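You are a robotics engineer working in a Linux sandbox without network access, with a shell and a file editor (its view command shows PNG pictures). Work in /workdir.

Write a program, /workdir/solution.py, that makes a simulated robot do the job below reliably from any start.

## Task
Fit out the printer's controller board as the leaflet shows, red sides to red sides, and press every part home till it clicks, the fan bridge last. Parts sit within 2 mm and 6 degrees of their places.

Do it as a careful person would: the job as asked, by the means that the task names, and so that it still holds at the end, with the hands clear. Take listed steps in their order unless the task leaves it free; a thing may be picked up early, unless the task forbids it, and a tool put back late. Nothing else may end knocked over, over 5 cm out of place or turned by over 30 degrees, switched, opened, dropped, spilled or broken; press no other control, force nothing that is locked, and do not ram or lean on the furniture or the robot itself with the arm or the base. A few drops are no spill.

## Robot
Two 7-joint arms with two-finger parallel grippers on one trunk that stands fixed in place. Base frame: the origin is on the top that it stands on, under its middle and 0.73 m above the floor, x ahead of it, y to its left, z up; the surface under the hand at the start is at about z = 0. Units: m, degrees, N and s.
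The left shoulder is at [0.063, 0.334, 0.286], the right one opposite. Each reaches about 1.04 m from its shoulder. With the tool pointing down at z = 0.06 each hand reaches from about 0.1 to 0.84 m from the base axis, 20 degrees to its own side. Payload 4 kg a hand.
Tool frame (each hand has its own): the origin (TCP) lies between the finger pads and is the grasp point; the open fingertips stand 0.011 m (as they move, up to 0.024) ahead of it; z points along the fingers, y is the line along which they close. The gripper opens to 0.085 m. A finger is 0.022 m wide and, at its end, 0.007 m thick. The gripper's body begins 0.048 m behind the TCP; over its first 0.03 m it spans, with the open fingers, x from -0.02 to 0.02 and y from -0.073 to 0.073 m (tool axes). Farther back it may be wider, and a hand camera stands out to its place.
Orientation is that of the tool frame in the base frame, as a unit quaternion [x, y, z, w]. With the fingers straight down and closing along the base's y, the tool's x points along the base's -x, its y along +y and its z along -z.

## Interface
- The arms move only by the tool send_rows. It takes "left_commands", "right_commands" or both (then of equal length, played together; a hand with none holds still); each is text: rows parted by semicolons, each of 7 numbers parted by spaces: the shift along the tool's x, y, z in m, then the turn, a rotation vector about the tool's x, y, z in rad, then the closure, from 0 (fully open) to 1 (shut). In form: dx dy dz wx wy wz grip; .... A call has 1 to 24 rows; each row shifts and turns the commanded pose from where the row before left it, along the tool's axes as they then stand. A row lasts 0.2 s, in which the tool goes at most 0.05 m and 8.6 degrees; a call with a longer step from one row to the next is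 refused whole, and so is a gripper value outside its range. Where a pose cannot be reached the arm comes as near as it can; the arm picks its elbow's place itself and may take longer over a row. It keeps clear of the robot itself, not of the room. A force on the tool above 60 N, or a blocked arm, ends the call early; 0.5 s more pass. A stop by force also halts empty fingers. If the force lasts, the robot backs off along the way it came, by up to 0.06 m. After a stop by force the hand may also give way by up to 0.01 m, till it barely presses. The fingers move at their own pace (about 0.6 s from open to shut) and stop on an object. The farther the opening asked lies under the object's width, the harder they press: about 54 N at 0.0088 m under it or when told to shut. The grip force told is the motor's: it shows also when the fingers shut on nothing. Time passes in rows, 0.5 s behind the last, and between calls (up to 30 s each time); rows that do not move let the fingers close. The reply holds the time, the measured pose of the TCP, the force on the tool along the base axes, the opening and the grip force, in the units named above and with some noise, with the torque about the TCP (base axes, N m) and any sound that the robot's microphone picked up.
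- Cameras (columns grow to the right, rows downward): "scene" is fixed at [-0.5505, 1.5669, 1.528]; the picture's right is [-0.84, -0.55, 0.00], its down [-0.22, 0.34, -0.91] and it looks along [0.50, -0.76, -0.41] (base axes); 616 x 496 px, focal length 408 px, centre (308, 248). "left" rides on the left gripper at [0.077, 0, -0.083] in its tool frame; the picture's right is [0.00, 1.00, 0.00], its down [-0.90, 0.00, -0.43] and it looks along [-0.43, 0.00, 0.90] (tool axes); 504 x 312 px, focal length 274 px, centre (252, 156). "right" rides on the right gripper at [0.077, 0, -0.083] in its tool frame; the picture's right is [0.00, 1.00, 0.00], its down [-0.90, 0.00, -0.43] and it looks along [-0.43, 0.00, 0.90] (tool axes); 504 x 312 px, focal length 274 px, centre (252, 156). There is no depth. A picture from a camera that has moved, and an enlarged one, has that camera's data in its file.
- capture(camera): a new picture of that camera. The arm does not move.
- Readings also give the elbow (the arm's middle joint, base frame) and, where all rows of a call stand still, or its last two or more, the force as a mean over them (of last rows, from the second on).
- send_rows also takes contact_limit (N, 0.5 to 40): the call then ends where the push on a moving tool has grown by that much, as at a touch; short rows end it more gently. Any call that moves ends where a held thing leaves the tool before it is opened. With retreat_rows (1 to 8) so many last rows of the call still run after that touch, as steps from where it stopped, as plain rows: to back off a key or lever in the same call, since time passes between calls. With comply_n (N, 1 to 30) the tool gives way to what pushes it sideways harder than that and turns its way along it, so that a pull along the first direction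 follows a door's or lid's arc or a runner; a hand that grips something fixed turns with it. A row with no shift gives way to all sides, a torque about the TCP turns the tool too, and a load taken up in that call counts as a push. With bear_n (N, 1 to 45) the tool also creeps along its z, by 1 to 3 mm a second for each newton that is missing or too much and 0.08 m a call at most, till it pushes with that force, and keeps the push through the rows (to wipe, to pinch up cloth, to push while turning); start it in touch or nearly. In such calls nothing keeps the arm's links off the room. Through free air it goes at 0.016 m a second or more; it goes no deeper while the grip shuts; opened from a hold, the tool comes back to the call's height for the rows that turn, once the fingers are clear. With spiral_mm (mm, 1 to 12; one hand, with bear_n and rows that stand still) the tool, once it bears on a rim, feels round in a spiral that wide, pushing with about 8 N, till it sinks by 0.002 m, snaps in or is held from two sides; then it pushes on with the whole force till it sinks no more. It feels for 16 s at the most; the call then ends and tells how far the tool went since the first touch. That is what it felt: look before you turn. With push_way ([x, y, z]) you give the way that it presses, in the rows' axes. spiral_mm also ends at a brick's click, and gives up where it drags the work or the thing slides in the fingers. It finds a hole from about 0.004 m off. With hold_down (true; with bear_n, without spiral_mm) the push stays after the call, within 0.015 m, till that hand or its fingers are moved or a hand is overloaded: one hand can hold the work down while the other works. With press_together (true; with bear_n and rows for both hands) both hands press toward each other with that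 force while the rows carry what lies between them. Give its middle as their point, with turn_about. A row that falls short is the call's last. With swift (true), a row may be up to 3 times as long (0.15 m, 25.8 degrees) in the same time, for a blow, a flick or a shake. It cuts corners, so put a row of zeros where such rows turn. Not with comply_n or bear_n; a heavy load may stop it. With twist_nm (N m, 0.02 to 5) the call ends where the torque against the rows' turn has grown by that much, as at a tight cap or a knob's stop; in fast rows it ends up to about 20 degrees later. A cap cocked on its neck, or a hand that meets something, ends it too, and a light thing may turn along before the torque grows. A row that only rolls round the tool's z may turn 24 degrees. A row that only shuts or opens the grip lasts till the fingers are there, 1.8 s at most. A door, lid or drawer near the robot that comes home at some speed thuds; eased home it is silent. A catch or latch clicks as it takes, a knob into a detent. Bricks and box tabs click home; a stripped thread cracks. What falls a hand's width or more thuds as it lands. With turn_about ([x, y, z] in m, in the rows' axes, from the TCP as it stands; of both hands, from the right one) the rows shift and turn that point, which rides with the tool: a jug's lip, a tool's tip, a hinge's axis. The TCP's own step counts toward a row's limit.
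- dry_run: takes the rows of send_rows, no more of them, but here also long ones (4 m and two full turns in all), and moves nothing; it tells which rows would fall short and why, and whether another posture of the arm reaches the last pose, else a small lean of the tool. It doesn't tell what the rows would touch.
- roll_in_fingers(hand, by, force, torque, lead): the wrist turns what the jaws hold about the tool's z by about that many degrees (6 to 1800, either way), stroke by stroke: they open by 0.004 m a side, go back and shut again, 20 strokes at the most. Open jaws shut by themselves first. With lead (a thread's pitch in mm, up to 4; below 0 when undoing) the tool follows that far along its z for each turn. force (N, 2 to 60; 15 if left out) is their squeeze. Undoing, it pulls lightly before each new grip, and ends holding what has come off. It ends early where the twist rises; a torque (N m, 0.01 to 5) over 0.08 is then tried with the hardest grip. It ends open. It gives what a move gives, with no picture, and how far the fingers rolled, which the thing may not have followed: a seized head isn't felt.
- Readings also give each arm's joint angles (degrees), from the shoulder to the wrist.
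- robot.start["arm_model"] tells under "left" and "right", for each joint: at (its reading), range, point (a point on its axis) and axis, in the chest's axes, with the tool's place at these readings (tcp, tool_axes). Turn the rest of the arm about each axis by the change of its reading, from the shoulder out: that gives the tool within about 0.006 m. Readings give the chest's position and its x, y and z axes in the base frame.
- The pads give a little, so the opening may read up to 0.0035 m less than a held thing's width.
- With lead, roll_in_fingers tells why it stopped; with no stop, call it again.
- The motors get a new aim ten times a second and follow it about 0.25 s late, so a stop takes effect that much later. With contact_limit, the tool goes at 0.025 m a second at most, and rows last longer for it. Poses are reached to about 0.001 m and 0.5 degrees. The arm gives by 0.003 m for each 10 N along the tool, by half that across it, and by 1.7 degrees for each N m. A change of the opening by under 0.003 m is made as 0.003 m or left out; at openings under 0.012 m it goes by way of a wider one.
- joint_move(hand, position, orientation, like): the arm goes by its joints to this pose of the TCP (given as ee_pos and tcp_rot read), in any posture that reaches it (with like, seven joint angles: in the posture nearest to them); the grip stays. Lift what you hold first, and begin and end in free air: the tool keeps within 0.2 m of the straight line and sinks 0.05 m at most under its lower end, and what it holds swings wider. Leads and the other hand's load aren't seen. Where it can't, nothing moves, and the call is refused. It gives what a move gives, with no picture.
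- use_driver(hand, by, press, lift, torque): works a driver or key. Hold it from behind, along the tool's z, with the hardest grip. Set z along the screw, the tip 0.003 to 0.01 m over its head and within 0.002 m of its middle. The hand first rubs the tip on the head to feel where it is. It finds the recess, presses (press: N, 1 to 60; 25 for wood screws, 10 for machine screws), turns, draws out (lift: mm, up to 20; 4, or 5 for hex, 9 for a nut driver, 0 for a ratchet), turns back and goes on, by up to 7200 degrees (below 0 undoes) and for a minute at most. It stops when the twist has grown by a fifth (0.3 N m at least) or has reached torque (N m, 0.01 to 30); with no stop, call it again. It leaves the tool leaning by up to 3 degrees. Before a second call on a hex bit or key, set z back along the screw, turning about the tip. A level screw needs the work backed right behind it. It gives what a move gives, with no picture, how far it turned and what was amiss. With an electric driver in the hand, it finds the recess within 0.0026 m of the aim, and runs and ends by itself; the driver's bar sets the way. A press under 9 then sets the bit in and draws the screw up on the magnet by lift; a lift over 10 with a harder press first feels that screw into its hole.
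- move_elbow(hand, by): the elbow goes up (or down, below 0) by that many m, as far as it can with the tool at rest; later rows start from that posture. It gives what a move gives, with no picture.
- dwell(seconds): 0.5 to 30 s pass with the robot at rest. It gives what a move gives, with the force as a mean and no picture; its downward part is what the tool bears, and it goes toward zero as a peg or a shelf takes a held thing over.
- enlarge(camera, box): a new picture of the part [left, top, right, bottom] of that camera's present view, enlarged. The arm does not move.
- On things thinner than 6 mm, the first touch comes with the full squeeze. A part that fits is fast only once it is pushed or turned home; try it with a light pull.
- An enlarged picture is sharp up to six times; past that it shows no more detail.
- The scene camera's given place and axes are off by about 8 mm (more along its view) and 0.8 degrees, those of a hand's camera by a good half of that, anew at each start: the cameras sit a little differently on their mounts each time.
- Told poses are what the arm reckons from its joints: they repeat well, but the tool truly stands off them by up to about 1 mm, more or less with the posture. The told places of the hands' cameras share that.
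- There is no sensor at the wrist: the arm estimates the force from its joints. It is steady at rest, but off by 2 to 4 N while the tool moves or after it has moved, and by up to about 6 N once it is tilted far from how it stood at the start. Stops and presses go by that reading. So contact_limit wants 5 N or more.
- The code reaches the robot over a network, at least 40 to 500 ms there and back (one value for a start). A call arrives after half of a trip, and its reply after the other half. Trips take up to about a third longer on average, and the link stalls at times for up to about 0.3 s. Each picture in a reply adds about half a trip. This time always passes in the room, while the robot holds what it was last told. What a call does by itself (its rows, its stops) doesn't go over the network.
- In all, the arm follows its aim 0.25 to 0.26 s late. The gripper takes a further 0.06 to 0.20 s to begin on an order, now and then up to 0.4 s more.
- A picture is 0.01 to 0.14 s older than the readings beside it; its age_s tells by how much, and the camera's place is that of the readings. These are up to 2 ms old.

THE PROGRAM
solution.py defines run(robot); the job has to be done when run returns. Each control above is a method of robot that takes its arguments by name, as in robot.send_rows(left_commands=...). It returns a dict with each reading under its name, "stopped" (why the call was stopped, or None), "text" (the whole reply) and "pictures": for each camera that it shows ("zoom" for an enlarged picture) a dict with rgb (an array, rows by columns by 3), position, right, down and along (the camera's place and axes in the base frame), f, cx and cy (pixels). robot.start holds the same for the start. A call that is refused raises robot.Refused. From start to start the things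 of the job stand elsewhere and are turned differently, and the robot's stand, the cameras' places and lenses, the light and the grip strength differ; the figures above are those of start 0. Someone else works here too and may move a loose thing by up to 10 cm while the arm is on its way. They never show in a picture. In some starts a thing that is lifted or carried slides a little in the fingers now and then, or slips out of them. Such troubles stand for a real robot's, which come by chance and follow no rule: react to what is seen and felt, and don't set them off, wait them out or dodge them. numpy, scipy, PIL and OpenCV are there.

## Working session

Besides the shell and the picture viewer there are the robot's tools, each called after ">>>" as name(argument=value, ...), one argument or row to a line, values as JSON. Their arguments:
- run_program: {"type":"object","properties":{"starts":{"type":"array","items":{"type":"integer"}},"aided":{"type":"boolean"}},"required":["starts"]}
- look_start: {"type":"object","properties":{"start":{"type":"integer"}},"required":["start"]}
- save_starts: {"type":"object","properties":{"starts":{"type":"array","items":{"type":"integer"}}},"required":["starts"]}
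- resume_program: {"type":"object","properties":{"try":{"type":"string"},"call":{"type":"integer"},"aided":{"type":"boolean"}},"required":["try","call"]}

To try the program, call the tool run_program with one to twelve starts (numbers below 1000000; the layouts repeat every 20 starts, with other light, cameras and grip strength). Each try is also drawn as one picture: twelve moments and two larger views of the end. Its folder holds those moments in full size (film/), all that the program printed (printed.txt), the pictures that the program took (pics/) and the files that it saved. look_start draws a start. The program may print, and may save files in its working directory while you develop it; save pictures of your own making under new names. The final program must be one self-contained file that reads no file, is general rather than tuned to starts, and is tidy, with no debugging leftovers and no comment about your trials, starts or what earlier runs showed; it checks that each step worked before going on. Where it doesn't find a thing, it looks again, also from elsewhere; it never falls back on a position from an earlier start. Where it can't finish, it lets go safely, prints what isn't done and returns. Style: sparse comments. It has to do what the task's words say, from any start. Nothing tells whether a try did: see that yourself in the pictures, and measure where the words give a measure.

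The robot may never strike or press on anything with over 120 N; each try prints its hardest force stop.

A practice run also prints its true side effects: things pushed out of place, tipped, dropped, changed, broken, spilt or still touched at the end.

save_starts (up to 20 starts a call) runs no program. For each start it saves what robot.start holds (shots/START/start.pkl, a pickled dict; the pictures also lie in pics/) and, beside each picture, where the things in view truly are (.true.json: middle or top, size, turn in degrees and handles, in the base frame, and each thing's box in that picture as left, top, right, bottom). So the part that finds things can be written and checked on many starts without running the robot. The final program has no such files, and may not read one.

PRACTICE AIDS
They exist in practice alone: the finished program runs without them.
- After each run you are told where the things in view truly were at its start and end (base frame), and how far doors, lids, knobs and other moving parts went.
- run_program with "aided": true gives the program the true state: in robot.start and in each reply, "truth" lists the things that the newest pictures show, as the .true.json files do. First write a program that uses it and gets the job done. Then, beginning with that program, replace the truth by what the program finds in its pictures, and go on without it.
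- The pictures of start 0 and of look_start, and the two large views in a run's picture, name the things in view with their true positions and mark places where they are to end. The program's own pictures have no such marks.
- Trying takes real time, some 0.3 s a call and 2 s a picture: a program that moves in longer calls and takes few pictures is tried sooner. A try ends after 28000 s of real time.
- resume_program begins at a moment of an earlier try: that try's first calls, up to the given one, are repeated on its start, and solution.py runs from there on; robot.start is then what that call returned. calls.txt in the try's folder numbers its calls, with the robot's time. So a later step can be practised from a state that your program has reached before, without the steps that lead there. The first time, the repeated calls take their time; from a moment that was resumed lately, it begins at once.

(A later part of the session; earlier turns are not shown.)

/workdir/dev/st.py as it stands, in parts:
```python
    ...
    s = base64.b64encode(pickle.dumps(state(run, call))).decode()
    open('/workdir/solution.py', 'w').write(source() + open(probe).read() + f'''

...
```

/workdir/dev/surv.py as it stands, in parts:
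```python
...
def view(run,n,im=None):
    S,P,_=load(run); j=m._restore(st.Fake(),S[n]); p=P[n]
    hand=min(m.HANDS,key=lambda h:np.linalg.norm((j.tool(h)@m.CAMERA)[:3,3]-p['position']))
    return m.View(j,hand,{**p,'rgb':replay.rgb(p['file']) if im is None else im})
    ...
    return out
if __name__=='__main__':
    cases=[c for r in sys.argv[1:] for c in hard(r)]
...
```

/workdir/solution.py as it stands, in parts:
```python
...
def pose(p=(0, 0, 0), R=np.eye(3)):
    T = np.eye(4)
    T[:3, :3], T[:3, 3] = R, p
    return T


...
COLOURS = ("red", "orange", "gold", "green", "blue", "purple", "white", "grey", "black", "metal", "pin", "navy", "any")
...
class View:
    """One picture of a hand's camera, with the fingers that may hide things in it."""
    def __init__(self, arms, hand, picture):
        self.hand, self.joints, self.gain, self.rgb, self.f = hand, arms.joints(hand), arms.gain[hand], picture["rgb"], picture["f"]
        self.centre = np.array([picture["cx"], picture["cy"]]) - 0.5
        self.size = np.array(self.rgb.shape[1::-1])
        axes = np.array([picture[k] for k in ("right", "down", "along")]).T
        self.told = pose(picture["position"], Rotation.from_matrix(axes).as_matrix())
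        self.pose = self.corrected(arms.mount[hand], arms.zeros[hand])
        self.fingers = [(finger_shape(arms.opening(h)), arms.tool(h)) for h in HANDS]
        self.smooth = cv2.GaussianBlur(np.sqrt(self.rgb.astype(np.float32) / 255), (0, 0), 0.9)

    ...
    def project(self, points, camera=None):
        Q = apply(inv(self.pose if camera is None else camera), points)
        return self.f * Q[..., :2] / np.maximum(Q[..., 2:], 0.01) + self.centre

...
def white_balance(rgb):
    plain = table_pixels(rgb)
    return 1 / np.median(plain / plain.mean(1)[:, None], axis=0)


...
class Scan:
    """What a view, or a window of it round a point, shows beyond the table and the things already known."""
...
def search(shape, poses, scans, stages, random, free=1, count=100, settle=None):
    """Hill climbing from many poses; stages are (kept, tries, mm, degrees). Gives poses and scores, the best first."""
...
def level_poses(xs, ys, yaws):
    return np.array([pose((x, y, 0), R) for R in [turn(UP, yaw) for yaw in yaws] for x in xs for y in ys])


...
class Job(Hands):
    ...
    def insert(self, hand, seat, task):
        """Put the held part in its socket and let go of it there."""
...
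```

View /workdir/pics/v.png

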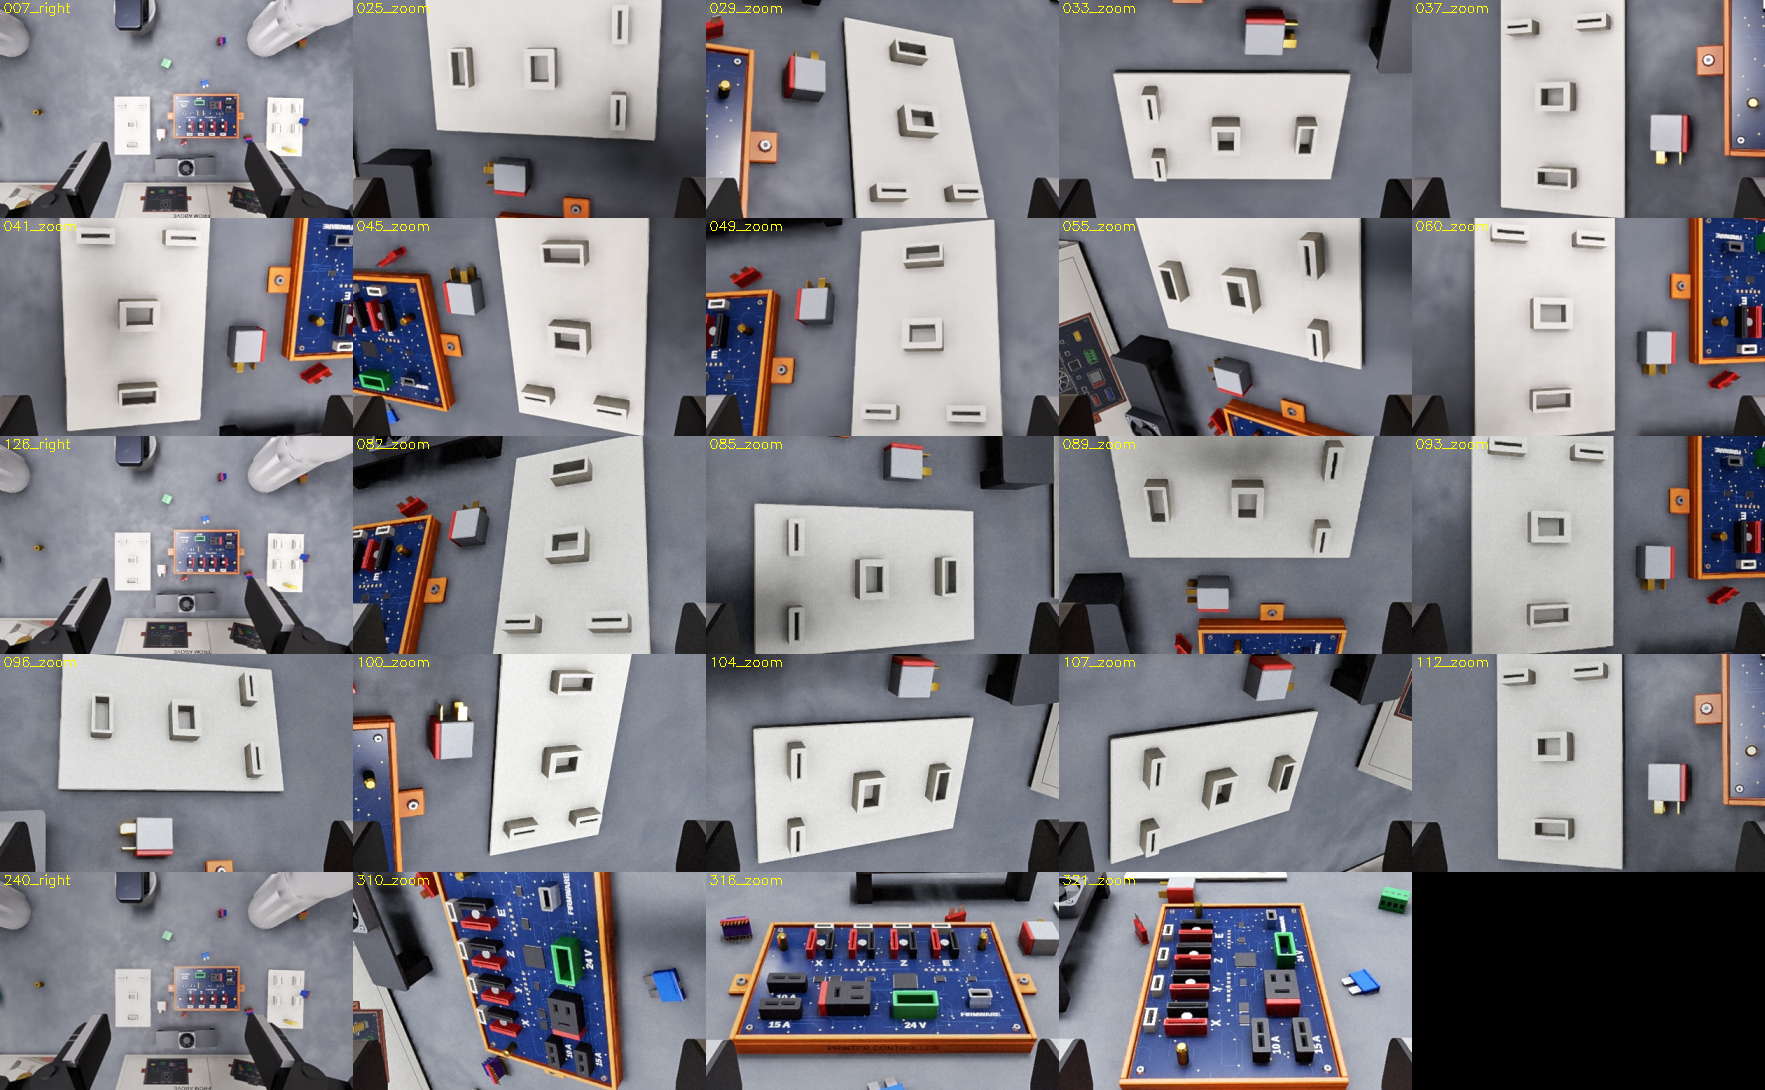

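```bash
cd /workdir && sed -n '/^def memberships/,/^def find_board/p' solution.py | head -190; grep -n "^BOARD" -B30 -A3 solution.py | head -80; ls runs/*/pics/*_right.png | grep -v 000_ | wc -l; ls runs | tr '\n' ' '; nproc
```

```text
def memberships(rgb):
    """How well each pixel passes for each colour, allowing for glare and shade, and for the bare table."""
    top, low = rgb.max(2), rgb.min(2)
    hue = cv2.cvtColor(rgb, cv2.COLOR_RGB2HSV)[..., 0]
    tint = (top - low) / (top + 25)
    vivid = ramp(tint, 0.09, 0.24)
    plain, dark, bright = 1 - vivid, ramp(top, 60, 25), ramp(low, 185, 220)
    m = {name: vivid * np.exp(-0.5 * (((hue - mean + 180) % 360 - 180) / width) ** 2) for name, (mean, width) in HUES.items()}
    m["navy"] = np.maximum(plain, np.minimum(2 * m["blue"], 1) * ramp(top - low, 135, 95))
    for name in HUES:
        m[name] = np.maximum(np.minimum(1.3 * m[name], 1), plain * np.maximum(0.65 * bright, 0.5 * dark))
    m["white"] = np.maximum(plain * (0.5 * ramp(top, 50, 100) + 0.5 * ramp(top, 150, 200)), ramp(tint, 0.3, 0.2) * ramp(low, 150, 190))
    m["grey"] = plain * (0.5 + 0.5 * ramp(top, 50, 90))
    m["black"] = np.maximum(dark, plain * (0.5 * ramp(top, 230, 170) + 0.5 * ramp(top, 110, 60)))
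    m["metal"] = np.maximum(plain, 0.7)
    m["pin"] = np.maximum(m["gold"], 0.9 * plain)
    m["any"] = np.ones_like(top)
    return np.array([m[name] for name in COLOURS]), plain * (1 - bright) * (1 - 0.5 * dark)


class Scan:
    """What a view, or a window of it round a point, shows beyond the table and the things already known."""

    def __init__(self, view, things=(), point=None, half=0.03):
        self.view, self.eye, self.trust = view, view.pose[:3, 3], 1.0
        low, high, self.cell = np.zeros(2, int), view.size, 0.0016
        scale = view.f / np.linalg.norm(self.eye - (self.eye * [1, 1, 0] if point is None else point))
        if point is not None:
            low, high = (np.clip(view.project(point) + s * half * scale, 0, view.size).astype(int) for s in (-1, 1))
            self.cell = half / 70
        self.step = max(1, int(self.cell * scale + 0.5))
        self.corner, self.size, self.cell = low, (high - low) // self.step, self.step / scale
        high = low + self.size * self.step
        small = cv2.resize(view.rgb[low[1]:high[1], low[0]:high[0]], tuple(self.size), interpolation=cv2.INTER_AREA)
        exposure = 150 / np.median(table_pixels(small)) if point is None else 1
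        unclipped = ramp(np.float32(small.min(2, keepdims=True)), 250, 200)
        self.rgb = np.float32(exposure * small * (1 + (view.gain - 1) * unclipped))
        self.member, self.known = memberships(self.rgb)
        self.rays = np.float32(view.rays((np.indices(self.size).T + 0.5) * self.step + low - 0.5))
        self.depth, self.maps = np.full(small.shape[:2], 9, np.float32), {}
        for shape, T in view.fingers + [(t.shape, t.pose) for t in things]:
            self.add(shape, T)

    def cells(self, pixels):
        return (pixels + 0.5 - self.corner) / self.step

    def add(self, shape, T):
        margin = int(np.ceil(1.1 * MM / self.cell))
        cells = self.cells(self.view.project(apply(T, shape.corners)))
        x0, y0, x1, y1 = np.clip(np.r_[cells.min(0) - margin, cells.max(0) + margin + 1], 0, np.tile(self.size, 2)).astype(int)
        if x0 == x1 or y0 == y1:
            return
        box = np.s_[y0:y1, x0:x1]
        hits = shape.cast(apply(inv(T), self.eye), self.rays[box].reshape(-1, 3) @ T[:3, :3]).reshape(-1, y1 - y0, x1 - x0)
        colours = np.where(np.isfinite(hits.min(0)), np.array([COLOURS.index(c) for c in shape.colours])[hits.argmin(0)], -1)
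        for c in np.unique(colours[colours >= 0]):
            near = cv2.dilate(np.uint8(colours == c), np.ones((2 * margin + 1,) * 2))
            self.known[box] = np.maximum(self.known[box], near * self.member[c][box])
        self.depth[box], self.maps = np.minimum(self.depth[box], hits.min(0)), {}

    def darkness(self):
        """A copy in which what is plain and darker than the table round it passes for every colour."""
        twin, top = copy.copy(self), self.rgb.max(2)
        table = self.member[COLOURS.index("grey")] * ramp(top, 90, 120) * (self.depth == 9)
        shade = top * (cv2.GaussianBlur(table, (0, 0), 25) + 0.01) / (cv2.GaussianBlur(top * table, (0, 0), 25) + 1.5)
        dark = ramp(np.ptp(self.rgb, axis=2) / (top + 25), 0.24, 0.12) * (0.45 + 0.55 * ramp(shade, 0.95, 0.65))
        twin.member, twin.known, twin.depth, twin.maps = np.array([dark] * len(COLOURS)), 0 * top, self.depth.copy(), {}
        return twin

    def surplus(self, hue):
        return np.maximum(self.member[COLOURS.index(hue)] - np.maximum(self.known, self.member[COLOURS.index("orange")]), 0)

    def unexplained(self, point, hue):
        u, v = np.clip(self.cells(self.view.project(point)), 0, self.size - 1).astype(int)
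        return cv2.GaussianBlur(self.surplus(hue), (0, 0), 3 * MM / self.cell)[v, u]

    def evidence(self, shape, blur):
        maps, done = self.maps.setdefault(blur, (np.zeros(self.member.shape, np.float32), set()))
        for c in {COLOURS.index(name) for name in shape.colours} - done:
            maps[c] = cv2.GaussianBlur(self.member[c] - np.maximum(self.known, 0.5), (0, 0), max(0.3, blur * MM / self.cell))
            done.add(c)
        return maps

    def score(self, shape, poses, blur, count):
        """Area (mm2) in which a shape at each pose would explain the picture, less that in which it would not."""
        if len(poses) > 500:
            return np.concatenate([self.score(shape, poses[i:i + 500], blur, count) for i in range(0, len(poses), 500)])
        toward = np.einsum("nji,nj->ni", poses[:, :3, :3], self.eye - poses[:, :3, 3]) - shape.middle
        keys, which = np.unique((toward @ DIRECTIONS.T).argmax(1), return_inverse=True)
        points, colours, area = (np.array(a)[which] for a in zip(*(shape.look(k, count) for k in keys)))
        relative = inv(self.view.pose) @ poses
        Q = points @ relative[:, :3, :3].transpose(0, 2, 1) + relative[:, None, :3, 3]
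        cells = self.cells(self.view.f * Q[..., :2] / np.maximum(Q[..., 2:], 0.01) + self.view.centre)
        u, v = (np.clip(cells[..., k], 0, self.size[k] - 1).astype(int) for k in (0, 1))
        seen = (np.abs(cells[..., 0] - u) < 1.5) & (np.abs(cells[..., 1] - v) < 1.5) & (Q[..., 2] < self.depth[v, u] + 0.004)
        return (self.evidence(shape, blur)[colours, v, u] * seen).sum(1) * area * self.trust


def search(shape, poses, scans, stages, random, free=1, count=100, settle=None):
    """Hill climbing from many poses; stages are (kept, tries, mm, degrees). Gives poses and scores, the best first."""
    def rate(candidates, blur):
        return sum(scan.score(shape, candidates, blur, count) for scan in scans)

    for kept, tries, mm, degrees in stages:
        blur = 1.0 if mm > 1.5 else 0.3
        scores = rate(poses, blur)
        poses = poses[np.argsort(-scores)[:kept]]
        steps = random.normal(size=(len(poses), tries, 6)) * np.repeat([mm * MM, np.radians(degrees)], 3) * free
        steps *= np.linspace(0, 1.3, tries)[:, None] ** 0.5
        moved = np.repeat(poses[:, None], tries, 1)
        middle = moved[..., :3, :3] @ shape.middle + moved[..., :3, 3] + steps[..., :3]
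        spins = Rotation.from_rotvec(steps[..., 3:].reshape(-1, 3)).as_matrix().reshape(len(poses), tries, 3, 3)
        moved[..., :3, :3] = spins @ moved[..., :3, :3]
        moved[..., :3, 3] = middle - moved[..., :3, :3] @ shape.middle
        moved = settle(moved.reshape(-1, 4, 4)) if settle else moved.reshape(-1, 4, 4)
        scores = rate(moved, blur).reshape(len(poses), tries)
        poses, scores = moved[np.arange(len(poses)) * tries + scores.argmax(1)], scores.max(1)
    order = np.argsort(-scores)
    return poses[order], scores[order]


# ---------------------------------------------------------------- finding the things of the job

REACHES = (2, 1.6, 1.2, 1, 0.8, 0.6, 0.45, 0.3)
ANY_TURN = Rotation.random(1500, random_state=1).as_matrix()
SPOT_HUES = {"red": ("blue driver", "gold driver", "red fuse", "relay"), "gold": ("blue driver", "gold driver", "relay", "stick"),
             "green": ("gold driver", "plug"), "blue": ("blue driver", "blue fuse"), "purple": ("blue driver",)}


@functools.cache
def resting_turns(shape):
    """For each broad face of a shape's hull, the turns in which the shape lies on it."""
    hull = ConvexHull(shape.corners)
    corners, normals = shape.corners[hull.simplices], hull.equations[:, :3]
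    areas = np.linalg.norm(np.cross(corners[:, 1] - corners[:, 0], corners[:, 2] - corners[:, 0]), axis=1) / 2
    areas, faces = (normals @ normals.T > 0.999) @ areas, []
    for i in np.argsort(-areas):
        if areas[i] > 10 * MM ** 2 and all(normals[i] @ n < 0.985 for n in faces):
            faces.append(normals[i])
    faces = [n for n in faces if np.abs(n).max() > 0.95]
    return [np.array([turn(UP, yaw) @ Rotation.align_vectors(-UP, n)[0].as_matrix() for yaw in range(0, 360, 12)]) for n in faces]


def placed(turns, local, points):
    """Poses with the given turns that put a point of the shape at the given points."""
    poses = np.tile(np.eye(4), (len(turns), 1, 1))
    poses[:, :3, :3], poses[:, :3, 3] = turns, points - turns @ local
    return poses


def resting(shape, low, high, things=()):
    """A function that brings poses to between two heights over the table or, among the things, the board's or a holder's plate."""
    corners = shape.corners[ConvexHull(shape.corners).vertices]

    def settle(poses):
        points, floor = corners @ poses[:, :3, :3].transpose(0, 2, 1) + poses[:, None, :3, 3], 0
        for top, T in [(t.shape.hi[0], t.pose) for t in things if t.name in ("board", "holder")]:
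            floor = floor + top[2] * (np.abs(apply(inv(T), points)) < top - 2 * MM)[..., :2].all(2)
        lowest = (points[..., 2] - floor).min(1)
        poses[:, 2, 3] += np.clip(lowest, low, high) - lowest
        return poses
    return settle


def showing(views, point, radius):
    """The views in which a point is well inside and not behind a finger."""
    inside = [v for v in views if v.inside(v.project(point), radius * v.f / np.linalg.norm(point - v.pose[:3, 3]))]
    return [v for v in inside if not v.hidden(point[None])[0]]


def guesses(shape, point, hue, scans, things, random):
    """Poses, lying on a face or at any slant, in which a shape would explain a coloured spot and what is round it."""
    tinted = np.array([c == hue or (c, hue) == ("pin", "gold") for c in shape.colours])
    local = np.average((shape.lo + shape.hi)[tinted] / 2, 0, np.prod(shape.hi - shape.lo, 1)[tinted]) if tinted.any() else shape.middle
    settle, found = resting(shape, -0.0005, 0.025, things), []
    for turns in resting_turns(shape):
        seeds = placed(np.tile(turns, (12, 1, 1)), local, point + random.normal(0, 0.003, (12 * len(turns), 3)))
        seeds[::2] = resting(shape, 0, 0, things)(seeds[::2])
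        stages = [(12, 12, 2.5, 7), (5, 20, 1.6, 4), (3, 24, 0.7, 3)]
        poses, scores = search(shape, settle(seeds), scans, stages, random, LEVEL + [0, 0, 1, 0, 0, 0], settle=settle)
        found += zip(scores[:2], poses)
    seeds = placed(ANY_TURN, local, point + random.normal(0, 0.002, (len(ANY_TURN), 3)))
    stages = [(50, 12, 3, 14), (24, 20, 2, 9), (12, 24, 1.2, 5), (8, 24, 0.6, 3)]
    poses, scores = search(shape, settle(seeds), scans, stages, random, settle=settle)
    return sorted(found + list(zip(scores[:4], poses)), key=lambda f: -f[0])


def refine(shape, poses, scans, others):
    """Edge fit from several poses; gives the best pose, its edge support and its colour score for each view."""
    results = []
318-    boxes = [block("navy", 0, 0, 79, 52, 0, top), block("black", 14, -8, 6.9, 6.9, top, 12.85),
319-             block("black", -20, -28, 12.5, 9.5, top, 21.95, 0.35), block("red", -34.5, -28, 2, 9.5, top, 21.95, 0.35),
320-             block("green", 18, -34, 12.4, 6, top, 23.3, 0.35), block("white", 56, -28, 6.4, 3.5, top, 21.5, 0.35)]
321-    boxes += [block("black", -58, y, 11.4, 4.45, top, 21.25, 0.35) for y in (-14, -36)]
322-    for s in (-1, 1):
323-        boxes += [block("orange", 81.5 * s, 0, 1.5, 56, 0, 14.6, 0.9), block("orange", 0, 54.5 * s, 83, 1.5, 0, 14.6, 0.9),
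324-                  block("orange", 91 * s, 0, 8, 9, 0, 4, 0.6), block("any", 92 * s, 0, 3.5, 3.5, 4, 6.5),
325-                  block("any", 68 * s, 26, 3, 3, top, 23.6)]
326-    for x in (-42, -14, 14, 42):
327-        boxes += [block(colour, x + dx, 26, 2.2, 11.4, top, 20.7, 0.2) for dx, colour in ((-6.35, "red"), (6.35, "black"))]
328-        boxes += [block("white", x, 46, 6.6, 3.1, top, 17.6)]
329-    return Shape(boxes, 1.8)
330-
331-
332-TERMINALS = (-7.5, -2.5, 2.5, 7.5)
333-SHAPES = {
334-    "blue driver": driver_shape("blue", "purple"),
335-    "gold driver": driver_shape("gold", "green"),
336-    "red fuse": fuse_shape("red"),
337-    "blue fuse": fuse_shape("blue"),
338-    "relay": Shape([block("grey", 1.5, 0, 9.5, 7.95, 8, 30, 0.75), block("red", -9.5, 0, 1.5, 7.95, 8, 30, 0.75)]
339-                   + [block("gold", -6.5, 0, 0.4, 3.15, 0, 8)] + [block("gold", 5, y, 2.45, 0.4, 0, 8) for y in (-4.25, 4.25)], 0.9),
340-    "plug": Shape([block("green", 0, 0, 10.5, 7.05, 8.4, 21.4, 0.65), block("green", 0, 0, 10.05, 3.48, 0, 8.4)]
341-                  + [block("grey", x, 0, 1.5, 7.1, 13.9, 16.9) for x in TERMINALS]
342-                  + [block("black", x, 0, 1.6, 1.6, 21.35, 21.45) for x in TERMINALS],
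343-                  0.8, blank=("grey",), rings=[(x, 7.2 * s, 15.4, 1.72, 0, s, 0) for x in TERMINALS for s in (-1, 1)]),
344-    "stick": Shape([block("gold", 0, 0, 7.95, 3.72, 6.7, 36.9, 1.6), block("metal", 0, 0, 4.2, 1.3, 0, 6.7)], 0.9),
345-    "bridge": Shape([block("grey", 0, 0, 20, 20, 33, 43), block("grey", 0, 0, 74.5, 21, 30, 33)]
346-                    + [block("black", x, 0, 6.4, 16.6, 0, 30) for x in (-68, 68)], 1.5, rings=[(0, 0, 43.05, 18.3, 0, 0, 1)]),
347-}
348:BOARD = board_shape()
349-HOLDERS = [
350-    Shape([block("white", 0, 0, 46, 75, 0, 5), block("white", 0, 55, 6.8, 3.8, 5, 16)]
351-          + [block("white", x, y, 9.3, 12, 5, 16) for x in (-24, 24) for y in (-48, 4)], 2.5),
64
002_start1 003_start0 004_start0 005_start0 006_start0 007_start1 007_start16 008_start1 008_start16 009_start0 009_start10 009_start11 009_start12 009_start13 009_start18 009_start4 009_start8 010_start0 010_start4 011_start0 011_start4 012_start4 013_start4 014_start4 015_start4 016_start0 016_start4 017_start0 017_start1 017_start2 017_start3 017_start4 017_start5 017_start6 017_start7 017_start8 017_start9 018_start10 018_start11 018_start12 018_start13 018_start14 018_start15 018_start16 018_start17 018_start18 018_start19 019_start0 019_start4 020_start0 020_start1 020_start13 020_start19 021_start10 021_start15 021_start17 021_start2 021_start3 022_start3 023_start19 024_start19 025_start17 025_start2 025_start3 025_start5 025_start6 026_start17 027_start11 027_start12 027_start2 027_start7 027_start8 027_start9 028_start14 028_start16 028_start18 028_start24 028_start33 028_start39 030_start18 031_start18 032_start16 032_start21 032_start30 032_start33 032_start35 032_start39 033_start40 033_start43 033_start46 033_start55 034_start42 034_start45 034_start47 034_start48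 035_start48 036_start100 036_start103 036_start106 036_start109 036_start112 036_start117 037_start121 037_start124 037_start127 037_start130 037_start134 037_start138 038_start106 038_start109 038_start112 038_start121 039_start121 039_start142 039_start145 039_start148 039_start151 039_start153 040_start155 040_start156 040_start157 040_start159 040_start160 040_start163 041_start161 041_start164 041_start166 041_start167 041_start169 041_start172 042_start124 043_start124 044_start124 045_start124 046_start164 047_start170 047_start174 047_start178 047_start181 047_start182 047_start184 048_start185 048_start188 048_start191 048_start193 048_start196 048_start200 2
```

```bash
cd /workdir && cp solution.py dev/final_048.py.txt && grep -n "self.gain" solution.py; cat > /tmp/fb.py <<'EOF'
import sys, glob, json, re, os
sys.path.insert(0, '/workdir')
import importlib.util
spec = importlib.util.spec_from_file_location('S', '/workdir/solution.py'); S = importlib.util.module_from_spec(spec); spec.loader.exec_module(S)
import numpy as np, cv2
from scipy.spatial.transform import Rotation
def load(fn, gain, k=1.0):
    d = json.load(open(fn[:-4] + '.json')); v = S.View.__new__(S.View)
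    v.rgb = np.uint8(np.clip(cv2.imread(fn)[:, :, ::-1] * k, 0, 255)); v.gain, v.f = gain, d['f']
    v.centre = np.array([d['cx'], d['cy']]) - .5; v.size = np.array(v.rgb.shape[1::-1])
    v.pose = v.told = S.pose(d['position'], Rotation.from_matrix(np.array([d[k] for k in ('right', 'down', 'along')]).T).as_matrix())
    v.fingers = []; v.hand = 'right'
    v.smooth = cv2.GaussianBlur(np.sqrt(v.rgb.astype(np.float32) / 255), (0, 0), 0.9)
    return v
def fb(view, random, new):
    seeds = S.level_poses(np.arange(0.14, 0.42, 0.008), np.arange(-0.3, 0.5, 0.008), (-100, -90, -80))
    scan = S.Scan(view)
    if new: scan.known = np.maximum(scan.known, scan.member[S.COLOURS.index("grey")])
    poses, scores = S.search(S.BOARD, seeds, [scan], [(40, 20, 4, 4), (10, 30, 2, 2), (4, 30, 1, 1)], random, S.LEVEL, 300)
    far = seeds[np.linalg.norm(seeds[:, :2, 3] - poses[0][:2, 3], axis=1) > 0.1]
    p2, s2 = S.search(S.BOARD, far, [scan], [(10, 10, 2, 2), (4, 10, 1, 1)], random, S.LEVEL, 300)
    T = poses[0]
    return "%.3f %6.3f %4.0f sc %5.0f second %5.0f" % (T[0, 3], T[1, 3], np.degrees(np.arctan2(T[1, 0], T[0, 0])), scores[0], s2[0])
if __name__ == '__main__':
    for fn in sorted(glob.glob('/workdir/runs/*/pics/*_right.png')):
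        if '/000_' in fn: continue
        d = json.load(open(fn[:-4] + '.json'))
        if abs(d['position'][2] - .5) > .03: continue
        gain = S.white_balance(cv2.imread(os.path.dirname(fn) + '/000_right.png')[:, :, ::-1])
        v = load(fn, gain)
        print(fn.split('/')[3].ljust(14), fn[-13:-10], fb(v, np.random.default_rng(0), 0), ' | ', fb(v, np.random.default_rng(0), 1), flush=True)
EOF
PYTHONDONTWRITEBYTECODE=1 python3 /tmp/fb.py
```

```text
395:        self.hand, self.joints, self.gain, self.rgb, self.f = hand, arms.joints(hand), arms.gain[hand], picture["rgb"], picture["f"]
919:        self.gain = {h: white_balance(robot.start["pictures"][h]["rgb"]) for h in HANDS}
032_start16    007 0.264  0.271  -91 sc  4844 second  1727  |  0.264  0.271  -91 sc  4362 second  -956
032_start21    008 0.263 -0.026  -91 sc  3962 second  1905  |  0.421 -0.133  -70 sc  -401 second -1027
032_start30    007 0.253 -0.028  -91 sc  5740 second  2820  |  0.421 -0.164  -78 sc  2223 second   464
032_start33    007 0.266  0.076  -89 sc  4438 second  1686  |  0.266  0.076  -89 sc   734 second -2219
032_start35    007 0.256  0.173  -91 sc  4165 second  1939  |  0.257  0.174  -90 sc  3458 second  -571
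032_start39    007 0.257 -0.025  -90 sc  6428 second  1899  |  0.420  0.362 -106 sc   116 second  -537
033_start40    007 0.262  0.181  -90 sc  4598 second  2022  |  0.262  0.181  -90 sc  3963 second -1855
033_start43    008 0.269 -0.027  -90 sc  5634 second  1736  |  0.268 -0.028  -89 sc   240 second -2034
033_start46    007 0.265  0.077  -90 sc  4814 second  2215  |  0.265  0.078  -90 sc  1086 second -1790
033_start55    007 0.263  0.166  -89 sc  4167 second  1857  |  0.262  0.166  -90 sc  3250 second  -155
034_start42    007 0.257  0.180  -90 sc  4554 second  2018  |  0.258  0.181  -90 sc  3624 second  -679
034_start45    007 0.261  0.072  -91 sc  4768 second   898  |  0.261  0.072  -89 sc   835 second  -701
034_start47    007 0.261 -0.024  -91 sc  5961 second  1898  |  0.414  0.346 -104 sc  -156 second  -540
034_start48    007 0.256  0.226  -89 sc  5914 second  2142  |  0.256  0.226  -89 sc  5450 second   383
036_start100   007 0.260  0.170  -91 sc  4876 second  2121  |  0.260  0.169  -90 sc  4288 second  -487
036_start103   007 0.256 -0.020  -90 sc  5917 second  1884  |  0.422  0.354 -108 sc   442 second  -281
036_start106   007 0.260  0.076  -92 sc  5004 second  2130  |  0.261  0.075  -90 sc  1164 second   323
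036_start109   007 0.260  0.223  -90 sc  4370 second  1989  |  0.260  0.224  -91 sc  3853 second  -522
036_start112   007 0.256  0.075  -92 sc  4677 second  2071  |  0.256  0.075  -92 sc   820 second  -588
036_start117   007 0.266 -0.027  -90 sc  5344 second  2284  |  0.266 -0.027  -90 sc   213 second -1402
037_start121   008 0.258 -0.029  -90 sc  4521 second  2208  |  0.257 -0.028  -90 sc    28 second  -797
037_start124   007 0.257  0.072  -90 sc  4859 second  2201  |  0.416 -0.150  -75 sc  1491 second  -310
037_start127   007 0.253 -0.029  -91 sc  6224 second  1957  |  0.253 -0.029  -91 sc   128 second  -342
037_start130   007 0.260 -0.025  -90 sc  5629 second  2011  |  0.260 -0.025  -91 sc    -5 second -1086
037_start134   008 0.256 -0.036  -90 sc  6517 second  1647  |  0.420 -0.172  -79 sc   448 second   259
037_start138   007 0.259 -0.019  -90 sc  6451 second  1613  |  0.414  0.369 -105 sc  1034 second   413
038_start106   007 0.260  0.075  -90 sc  5070 second  2324  |  0.260  0.076  -90 sc  1295 second   241
038_start109   007 0.259  0.224  -91 sc  4282 second  2058  |  0.259  0.224  -91 sc  3917 second  -545
038_start112   007 0.257  0.075  -91 sc  4641 second  2087  |  0.257  0.074  -91 sc   853 second  -682
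038_start121   008 0.258 -0.028  -90 sc  4798 second  2174  |  0.416  0.342 -107 sc   173 second  -303
039_start121   008 0.258 -0.029  -91 sc  4844 second  2257  |  0.257 -0.029  -90 sc   240 second  -625
039_start142   007 0.265  0.172  -91 sc  3866 second  1864  |  0.265  0.172  -91 sc  3270 second -2264
039_start145   007 0.261  0.072  -92 sc  4630 second   777  |  0.262  0.072  -91 sc   918 second  -306
039_start148   007 0.260  0.225  -91 sc  3412 second  2137  |  0.262  0.225  -91 sc  3209 second  -527
039_start151   007 0.263 -0.025  -91 sc  6883 second  1498  |  0.262 -0.027  -91 sc   605 second  -938
039_start153   007 0.264  0.076  -90 sc  4635 second  1789  |  0.263  0.075  -90 sc   930 second -1843
040_start155   007 0.256  0.171  -90 sc  3461 second  2049  |  0.256  0.171  -91 sc  2791 second -1439
040_start156   007 0.256  0.278  -89 sc  5257 second  1920  |  0.257  0.278  -90 sc  4755 second  -497
040_start157   007 0.260 -0.031  -91 sc  4510 second  2134  |  0.420 -0.153  -75 sc  -782 second -1384
040_start159   007 0.259 -0.026  -90 sc  6153 second  2084  |  0.416 -0.145  -74 sc  1091 second   243
040_start160   007 0.259  0.176  -90 sc  4725 second  2194  |  0.259  0.175  -89 sc  3896 second -1012
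040_start163   008 0.257 -0.020  -90 sc  5865 second  1819  |  0.257 -0.020  -90 sc   235 second -1349
041_start161   008 0.262 -0.021  -90 sc  4604 second  2123  |  0.413  0.346 -113 sc  1228 second  -315
041_start164   007 0.256  0.069  -91 sc  3650 second  2199  |  0.407 -0.143  -74 sc   494 second  -343
041_start166   007 0.262  0.075  -88 sc  4809 second  2217  |  0.263  0.075  -89 sc  1034 second  -456
041_start167   007 0.262 -0.036  -90 sc  6633 second  1795  |  0.262 -0.036  -91 sc   632 second   117
041_start169   007 0.253  0.217  -90 sc  4806 second  1959  |  0.254  0.218  -90 sc  4310 second  -720
041_start172   007 0.266  0.074  -92 sc  5002 second  2134  |  0.267  0.073  -89 sc   825 second  -445[ WARN:0@75.205] global loadsave.cpp:275 findDecoder imread_('/workdir/runs/046_start164/pics/000_right.png'): can't open/read file: check file path/integrity
Traceback (most recent call last):
  File "/tmp/fb.py", line 29, in <module>
    gain = S.white_balance(cv2.imread(os.path.dirname(fn) + '/000_right.png')[:, :, ::-1])
                           ~~~~~~~~~~~~~~~~~~~~~~~~~~~~~~~~~~~~~~~~~~~~~~~~~~^^^^^^^^^^^^
TypeError: 'NoneType' object is not subscriptable
```

```bash
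cd /workdir && sed -n '/^class Shape/,/def outline/p' solution.py | head -70; cat > /tmp/fb2.py <<'EOF'
import sys; sys.path.insert(0, '/tmp')
from fb import *
RIM = np.array([(x, y, 14) for x in (-81.5, -40, 0, 40, 81.5) for y in (-54.5, -27, 0, 27, 54.5) if abs(x) > 80 or abs(y) > 54]) * S.MM
def ring(scan, poses, size=9):
    orange = cv2.dilate(np.float32(scan.member[S.COLOURS.index("orange")] > 0.7), np.ones((size, size)))
    cells = scan.cells(scan.view.project(RIM @ poses[:, :3, :3].transpose(0, 2, 1) + poses[:, None, :3, 3]))
    return cv2.remap(orange, np.float32(cells), None, cv2.INTER_NEAREST).mean(1)
def fb2(view, random, thr):
    seeds = S.level_poses(np.arange(0.14, 0.42, 0.008), np.arange(-0.3, 0.5, 0.008), (-100, -90, -80))
    scan = S.Scan(view)
    seeds = seeds[ring(scan, seeds) >= thr]
    if not len(seeds): return None, 'none'.ljust(52)
    poses, scores = S.search(S.BOARD, seeds, [scan], [(40, 20, 4, 4), (10, 30, 2, 2), (4, 30, 1, 1)], random, S.LEVEL, 300)
    far = seeds[np.linalg.norm(seeds[:, :2, 3] - poses[0][:2, 3], axis=1) > 0.06]
    s2 = S.search(S.BOARD, far, [scan], [(10, 10, 2, 2), (4, 10, 1, 1)], random, S.LEVEL, 300)[1] if len(far) else [np.nan]
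    T = poses[0]
    return T, "%.3f %6.3f %4.0f sc %5.0f ring %.2f second %5.0f" % (T[0, 3], T[1, 3], np.degrees(np.arctan2(T[1, 0], T[0, 0])), scores[0], ring(scan, T[None])[0], s2[0])
def files():
    for fn in sorted(glob.glob('/workdir/runs/*/pics/*_right.png')):
        d = json.load(open(fn[:-4] + '.json'))
        if '/000_' in fn or abs(d['position'][2] - .5) > .03 or not os.path.exists(os.path.dirname(fn) + '/000_right.png'): continue
        yield fn, S.white_balance(cv2.imread(os.path.dirname(fn) + '/000_right.png')[:, :, ::-1])
if __name__ == '__main__':
    for fn, gain in files():
        print(fn.split('/')[3].ljust(13), fn[-13:-10], ' | '.join(fb2(load(fn, gain, k), np.random.default_rng(0), thr)[1] for k, thr in ((1, 0), (1, .6))), flush=True)
EOF
PYTHONDONTWRITEBYTECODE=1 python3 /tmp/fb2.py
```

```text
class Shape:
    """Boxes in mm as (colour, x0, x1, y0, y1, z0, z1, chamfer); rings (x, y, z, radius, *normal) are drawn on faces."""

    def __init__(self, boxes, spacing=1.0, blank=(), rings=()):
        self.colours = [b[0] for b in boxes]
        table = np.array([b[1:] for b in boxes], float) * MM
        self.lo, self.hi, self.chamfer = table[:, 0:6:2], table[:, 1:6:2], table[:, 6]
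        self.corners = ((self.lo + self.hi)[:, None] / 2 + (self.hi - self.lo)[:, None] / 2 * CORNERS).reshape(-1, 3)
        self.middle = (self.lo.min(0) + self.hi.max(0)) / 2
        self.radius = np.linalg.norm(self.corners - self.middle, axis=1).max()
        samples = [s for i in range(len(boxes)) if self.colours[i] not in ("any", *blank) for s in self.edges(i, spacing * MM)]
        samples += [self.ring(np.array(r[:3]) * MM, r[3] * MM, np.array(r[4:]), spacing * MM) for r in rings]
        self.looks = {}
        if samples:
            self.points, self.tangents, self.first, self.second, self.owner, self.sharp = map(np.concatenate, zip(*samples))

    def edges(self, i, spacing):
        lo, hi, c, axes = self.lo[i], self.hi[i], self.chamfer[i], np.eye(3)
        for k, sa, sb in itertools.product(range(3), (-1, 1), (-1, 1)):
            a, b = (k + 1) % 3, (k + 2) % 3
            length = hi[k] - lo[k] - 2 * c
            n = int(length / spacing + 0.3)
            if n < 1:
                continue
            X = np.empty((n, 3))
            X[:, k] = lo[k] + c + (np.arange(n) + 0.5) / n * length
            X[:, a], X[:, b] = (hi if sa > 0 else lo)[a], (hi if sb > 0 else lo)[b]
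            na, nb = sa * axes[a], sb * axes[b]
            lines = [(X - c * nb, na, unit(na + nb)), (X - c * na, nb, unit(na + nb))] if c else [(X, na, nb)]
            for P, n1, n2 in lines:
                yield (P, *(np.tile(v, (n, 1)) for v in (axes[k], n1, n2)), np.full(n, i), np.full(n, c == 0))

    def ring(self, centre, radius, normal, spacing):
        a = np.arange(0, 2 * np.pi, spacing / radius)[:, None]
        out, normals = np.cos(a) * np.roll(normal, 1) + np.sin(a) * np.roll(normal, 2), np.tile(normal, (len(a), 1))
        return centre + radius * out, np.cross(normal, out), normals, normals, np.zeros(len(a), int), np.ones(len(a), bool)

    def cast(self, origin, rays):
        """Ray parameter at which each ray enters each box, inf for a miss."""
        if len(rays) > 20000:
            return np.hstack([self.cast(origin, rays[i:i + 20000]) for i in range(0, len(rays), 20000)])
        step = 1 / np.where(np.abs(rays) < 1e-9, 1e-9, rays).astype(np.float32)
        lo, hi = (self.lo - origin).astype(np.float32), (self.hi - origin).astype(np.float32)
        near, far = np.float32(0), np.float32(np.inf)
        for k in range(3):
            a, b = lo[:, k, None] * step[:, k], hi[:, k, None] * step[:, k]
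            near, far = np.maximum(near, np.minimum(a, b)), np.minimum(far, np.maximum(a, b))
        return np.where(near < far, near, np.inf)

    def outline(self, eye):Traceback (most recent call last):
  File "/tmp/fb2.py", line 24, in <module>
    for fn, gain in files():
                    ~~~~~^^
  File "/tmp/fb2.py", line 20, in files
    d = json.load(open(fn[:-4] + '.json'))
                  ~~~~^^^^^^^^^^^^^^^^^^^
FileNotFoundError: [Errno 2] No such file or directory: '/workdir/runs/002_start1/pics/000_right.json'
```

```bash
cd /workdir && sed -i "s|        d = json.load(open(fn\[:-4\] + '.json'))|        if '/000_' in fn: continue\n        d = json.load(open(fn[:-4] + '.json'))|" /tmp/fb2.py && PYTHONDONTWRITEBYTECODE=1 python3 /tmp/fb2.py
```

```text
032_start16   007 0.264  0.271  -91 sc  4844 ring 1.00 second  1727 | 0.264  0.271  -91 sc  4879 ring 1.00 second   nan
032_start21   008 0.263 -0.026  -91 sc  3962 ring 0.81 second  1905 | 0.263 -0.025  -90 sc  3990 ring 0.81 second -3315
032_start30   007 0.253 -0.028  -91 sc  5740 ring 0.81 second  2820 | 0.253 -0.028  -91 sc  5740 ring 0.81 second -3209
032_start33   007 0.266  0.076  -89 sc  4438 ring 1.00 second  1686 | 0.265  0.075  -89 sc  4502 ring 1.00 second   nan
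032_start35   007 0.256  0.173  -91 sc  4165 ring 1.00 second  1939 | 0.256  0.173  -90 sc  4216 ring 1.00 second   nan
032_start39   007 0.257 -0.025  -90 sc  6428 ring 1.00 second  1899 | 0.257 -0.025  -90 sc  6428 ring 1.00 second -2869
033_start40   007 0.262  0.181  -90 sc  4598 ring 1.00 second  2022 | 0.262  0.181  -90 sc  4598 ring 1.00 second -3184
033_start43   008 0.269 -0.027  -90 sc  5634 ring 1.00 second  1701 | 0.269 -0.027  -90 sc  5634 ring 1.00 second -3149
033_start46   007 0.265  0.077  -90 sc  4814 ring 0.88 second  2215 | 0.265  0.077  -90 sc  4880 ring 0.88 second -3528
033_start55   007 0.263  0.166  -89 sc  4167 ring 1.00 second  1857 | 0.261  0.166  -91 sc  4239 ring 1.00 second   nan
034_start42   007 0.257  0.180  -90 sc  4554 ring 1.00 second  2018 | 0.258  0.180  -90 sc  4617 ring 1.00 second   nan
034_start45   007 0.261  0.072  -91 sc  4768 ring 0.94 second   898 | 0.261  0.073  -89 sc  4733 ring 0.94 second   nan
034_start47   007 0.261 -0.024  -91 sc  5961 ring 1.00 second  1898 | 0.261 -0.024  -91 sc  5988 ring 1.00 second  -815
034_start48   007 0.256  0.226  -89 sc  5914 ring 1.00 second  2142 | 0.257  0.226  -89 sc  5995 ring 1.00 second   nan
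036_start100  007 0.260  0.170  -91 sc  4876 ring 1.00 second  2121 | 0.261  0.169  -90 sc  4929 ring 1.00 second   nan
036_start103  007 0.256 -0.020  -90 sc  5917 ring 1.00 second  1954 | 0.255 -0.021  -91 sc  5778 ring 1.00 second -3138
036_start106  007 0.260  0.076  -92 sc  5004 ring 0.94 second  2130 | 0.260  0.076  -92 sc  4874 ring 0.88 second   nan
036_start109  007 0.260  0.223  -90 sc  4370 ring 1.00 second  1989 | 0.260  0.224  -92 sc  4404 ring 1.00 second   nan
036_start112  007 0.256  0.075  -92 sc  4677 ring 1.00 second  2071 | 0.256  0.075  -92 sc  4677 ring 1.00 second -2507
036_start117  007 0.266 -0.027  -90 sc  5344 ring 1.00 second  2355 | 0.266 -0.028  -90 sc  5332 ring 1.00 second -2761
037_start121  008 0.258 -0.029  -90 sc  4521 ring 0.88 second  2235 | 0.258 -0.029  -91 sc  4558 ring 0.88 second  1864
037_start124  007 0.257  0.072  -90 sc  4859 ring 1.00 second  2201 | 0.258  0.072  -91 sc  4962 ring 1.00 second   nan
037_start127  007 0.253 -0.029  -91 sc  6224 ring 1.00 second  1957 | 0.253 -0.029  -91 sc  6194 ring 1.00 second -2715
037_start130  007 0.260 -0.025  -90 sc  5629 ring 0.81 second  2011 | 0.260 -0.025  -90 sc  5629 ring 0.81 second   -21
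037_start134  008 0.256 -0.036  -90 sc  6517 ring 1.00 second  1947 | 0.256 -0.036  -91 sc  6560 ring 1.00 second -3222
037_start138  007 0.259 -0.019  -90 sc  6451 ring 1.00 second  1582 | 0.259 -0.018  -90 sc  6413 ring 1.00 second -2812
038_start106  007 0.260  0.075  -90 sc  5070 ring 0.94 second  2324 | 0.260  0.077  -92 sc  5049 ring 0.94 second   nan
038_start109  007 0.259  0.224  -91 sc  4282 ring 1.00 second  2058 | 0.259  0.224  -91 sc  4237 ring 1.00 second   nan
038_start112  007 0.257  0.075  -91 sc  4641 ring 1.00 second  2087 | 0.257  0.075  -91 sc  4547 ring 1.00 second -2506
038_start121  008 0.258 -0.028  -90 sc  4798 ring 0.81 second  2174 | 0.258 -0.028  -90 sc  4798 ring 0.81 second  2065
039_start121  008 0.258 -0.029  -91 sc  4844 ring 0.88 second  2257 | 0.258 -0.029  -91 sc  4844 ring 0.88 second  1993
039_start142  007 0.265  0.172  -91 sc  3866 ring 1.00 second  1864 | 0.265  0.172  -91 sc  3866 ring 1.00 second -3853
039_start145  007 0.261  0.072  -92 sc  4630 ring 0.94 second   777 | 0.261  0.073  -91 sc  4710 ring 0.94 second   nan
039_start148  007 0.260  0.225  -91 sc  3412 ring 1.00 second  2137 | 0.261  0.225  -92 sc  3518 ring 1.00 second   nan
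039_start151  007 0.263 -0.025  -91 sc  6883 ring 1.00 second  1429 | 0.263 -0.026  -90 sc  6864 ring 1.00 second -2938
039_start153  007 0.264  0.076  -90 sc  4635 ring 1.00 second  1789 | 0.264  0.076  -91 sc  4654 ring 1.00 second   nan
040_start155  007 0.256  0.171  -90 sc  3461 ring 1.00 second  2049 | 0.257  0.171  -91 sc  3486 ring 1.00 second -1998
040_start156  007 0.256  0.278  -89 sc  5257 ring 1.00 second  1920 | 0.256  0.278  -89 sc  5257 ring 1.00 second   nan
040_start157  007 0.260 -0.031  -91 sc  4510 ring 0.81 second  2250 | 0.261 -0.032  -92 sc  4481 ring 0.81 second -3242
040_start159  007 0.259 -0.026  -90 sc  6153 ring 1.00 second  2084 | 0.259 -0.026  -90 sc  6153 ring 1.00 second -3257
040_start160  007 0.259  0.176  -90 sc  4725 ring 1.00 second  2194 | 0.260  0.176  -89 sc  4799 ring 1.00 second   nan
040_start163  008 0.257 -0.020  -90 sc  5865 ring 1.00 second  1819 | 0.257 -0.020  -90 sc  5865 ring 1.00 second -3320
041_start161  008 0.262 -0.021  -90 sc  4604 ring 0.75 second  2198 | 0.262 -0.021  -90 sc  4606 ring 0.75 second -2331
041_start164  007 0.256  0.069  -91 sc  3650 ring 0.88 second  2199 | 0.256  0.070  -90 sc  3908 ring 0.88 second   nan
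041_start166  007 0.262  0.075  -88 sc  4809 ring 1.00 second  2217 | 0.263  0.075  -90 sc  4723 ring 0.94 second   nan
041_start167  007 0.262 -0.036  -90 sc  6633 ring 1.00 second  1851 | 0.262 -0.036  -90 sc  6640 ring 1.00 second -3226
041_start169  007 0.253  0.217  -90 sc  4806 ring 1.00 second  1959 | 0.254  0.217  -90 sc  4719 ring 1.00 second   nan
041_start172  007 0.266  0.074  -92 sc  5002 ring 1.00 second  2134 | 0.265  0.073  -90 sc  4966 ring 1.00 second   nan
047_start170  007 0.257 -0.021  -92 sc  5043 ring 0.94 second  1803 | 0.257 -0.021  -92 sc  5043 ring 0.94 second  -329
047_start174  015 0.256 -0.022  -91 sc  6328 ring 1.00 second  1942 | 0.256 -0.022  -91 sc  6328 ring 1.00 second -2710
047_start178  007 0.259 -0.031  -90 sc  5315 ring 1.00 second  2792 | 0.259 -0.031  -90 sc  5386 ring 1.00 second -3218
047_start181  008 0.253 -0.033  -92 sc  4073 ring 0.81 second  2513 | 0.253 -0.033  -92 sc  4073 ring 0.81 second -3218
047_start182  007 0.260  0.182  -90 sc  4153 ring 1.00 second  1923 | 0.260  0.182  -90 sc  4140 ring 1.00 second   nan
047_start184  007 0.260  0.069  -90 sc  4817 ring 1.00 second  2341 | 0.260  0.070  -90 sc  4756 ring 1.00 second   nan
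048_start185  007 0.262  0.070  -89 sc  4867 ring 0.94 second  1097 | 0.262  0.069  -88 sc  4929 ring 0.94 second   nan
048_start188  007 0.256  0.226  -89 sc  5068 ring 1.00 second  2379 | 0.257  0.226  -89 sc  4976 ring 1.00 second   nan
048_start191  007 0.258 -0.028  -92 sc  6198 ring 1.00 second  1272 | 0.258 -0.029  -92 sc  6290 ring 1.00 second -3265
048_start193  007 0.264  0.081  -91 sc  4580 ring 1.00 second  1809 | 0.265  0.080  -90 sc  4578 ring 1.00 second   nan
048_start196  007 0.264  0.274  -90 sc  3213 ring 1.00 second  1575 | 0.265  0.274  -91 sc  3331 ring 1.00 second   nan
048_start200  007 0.296  0.013 -108 sc  2049 ring 0.12 second  3968 | 0.258  0.176  -90 sc  4305 ring 1.00 second   nan
048_start200  126 0.294  0.014 -109 sc  2117 ring 0.19 second  3811 | 0.257  0.175  -90 sc  4241 ring 1.00 second   nan
048_start200  240 0.258  0.175  -89 sc  4041 ring 1.00 second  1824 | 0.258  0.175  -90 sc  4122 ring 1.00 second   nan
```

```bash
cd /workdir && cat > /tmp/fb3.py <<'EOF'
import sys; sys.path.insert(0, '/tmp')
from fb2 import *
bad = n = 0
for i, (fn, gain) in enumerate(files()):
    T0 = fb2(load(fn, gain), np.random.default_rng(0), .6)[0]
    for k in (0.6, 1.2, 1.4):
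        T, s = fb2(load(fn, gain, k), np.random.default_rng(i), .6); n += 1
        if T is None or np.linalg.norm(T[:2, 3] - T0[:2, 3]) > .008:
            bad += 1; print(fn, k, s, T0[:2, 3].round(3), flush=True)
print(bad, n)
EOF
PYTHONDONTWRITEBYTECODE=1 python3 /tmp/fb3.py
```

```text
/workdir/runs/041_start164/pics/007_right.png 1.4 0.365 -0.009  -89 sc  5429 ring 0.50 second  4949 [0.256 0.07 ]
1 186
```

```bash
cd /workdir && cat runs/047_start178/printed.txt; grep -v -E "s (send_rows|joint_move|enlarge|dwell|dry_run|capture)$" runs/047_start178/calls.txt | head -20; head -3 runs/047_start178/calls.txt; ls runs/047_start178/pics/*.png | wc -l
```

```text
Setback: the left hand was stopped: stopped in row 7 (left hand): the force on the tool changed by as much as was asked; the commanded pose now lies on the row's line, as far along as the tool got.
Setback: the left hand was stopped: stopped in row 3 (left hand): the held thing left the tool; the commanded pose is now the measured one.
Setback: the right hand did not get hold of the red fuse.
All parts are fitted.
1 1.6 s send_rows
2 2.9 s send_rows
3 6.8 s joint_move
389
```

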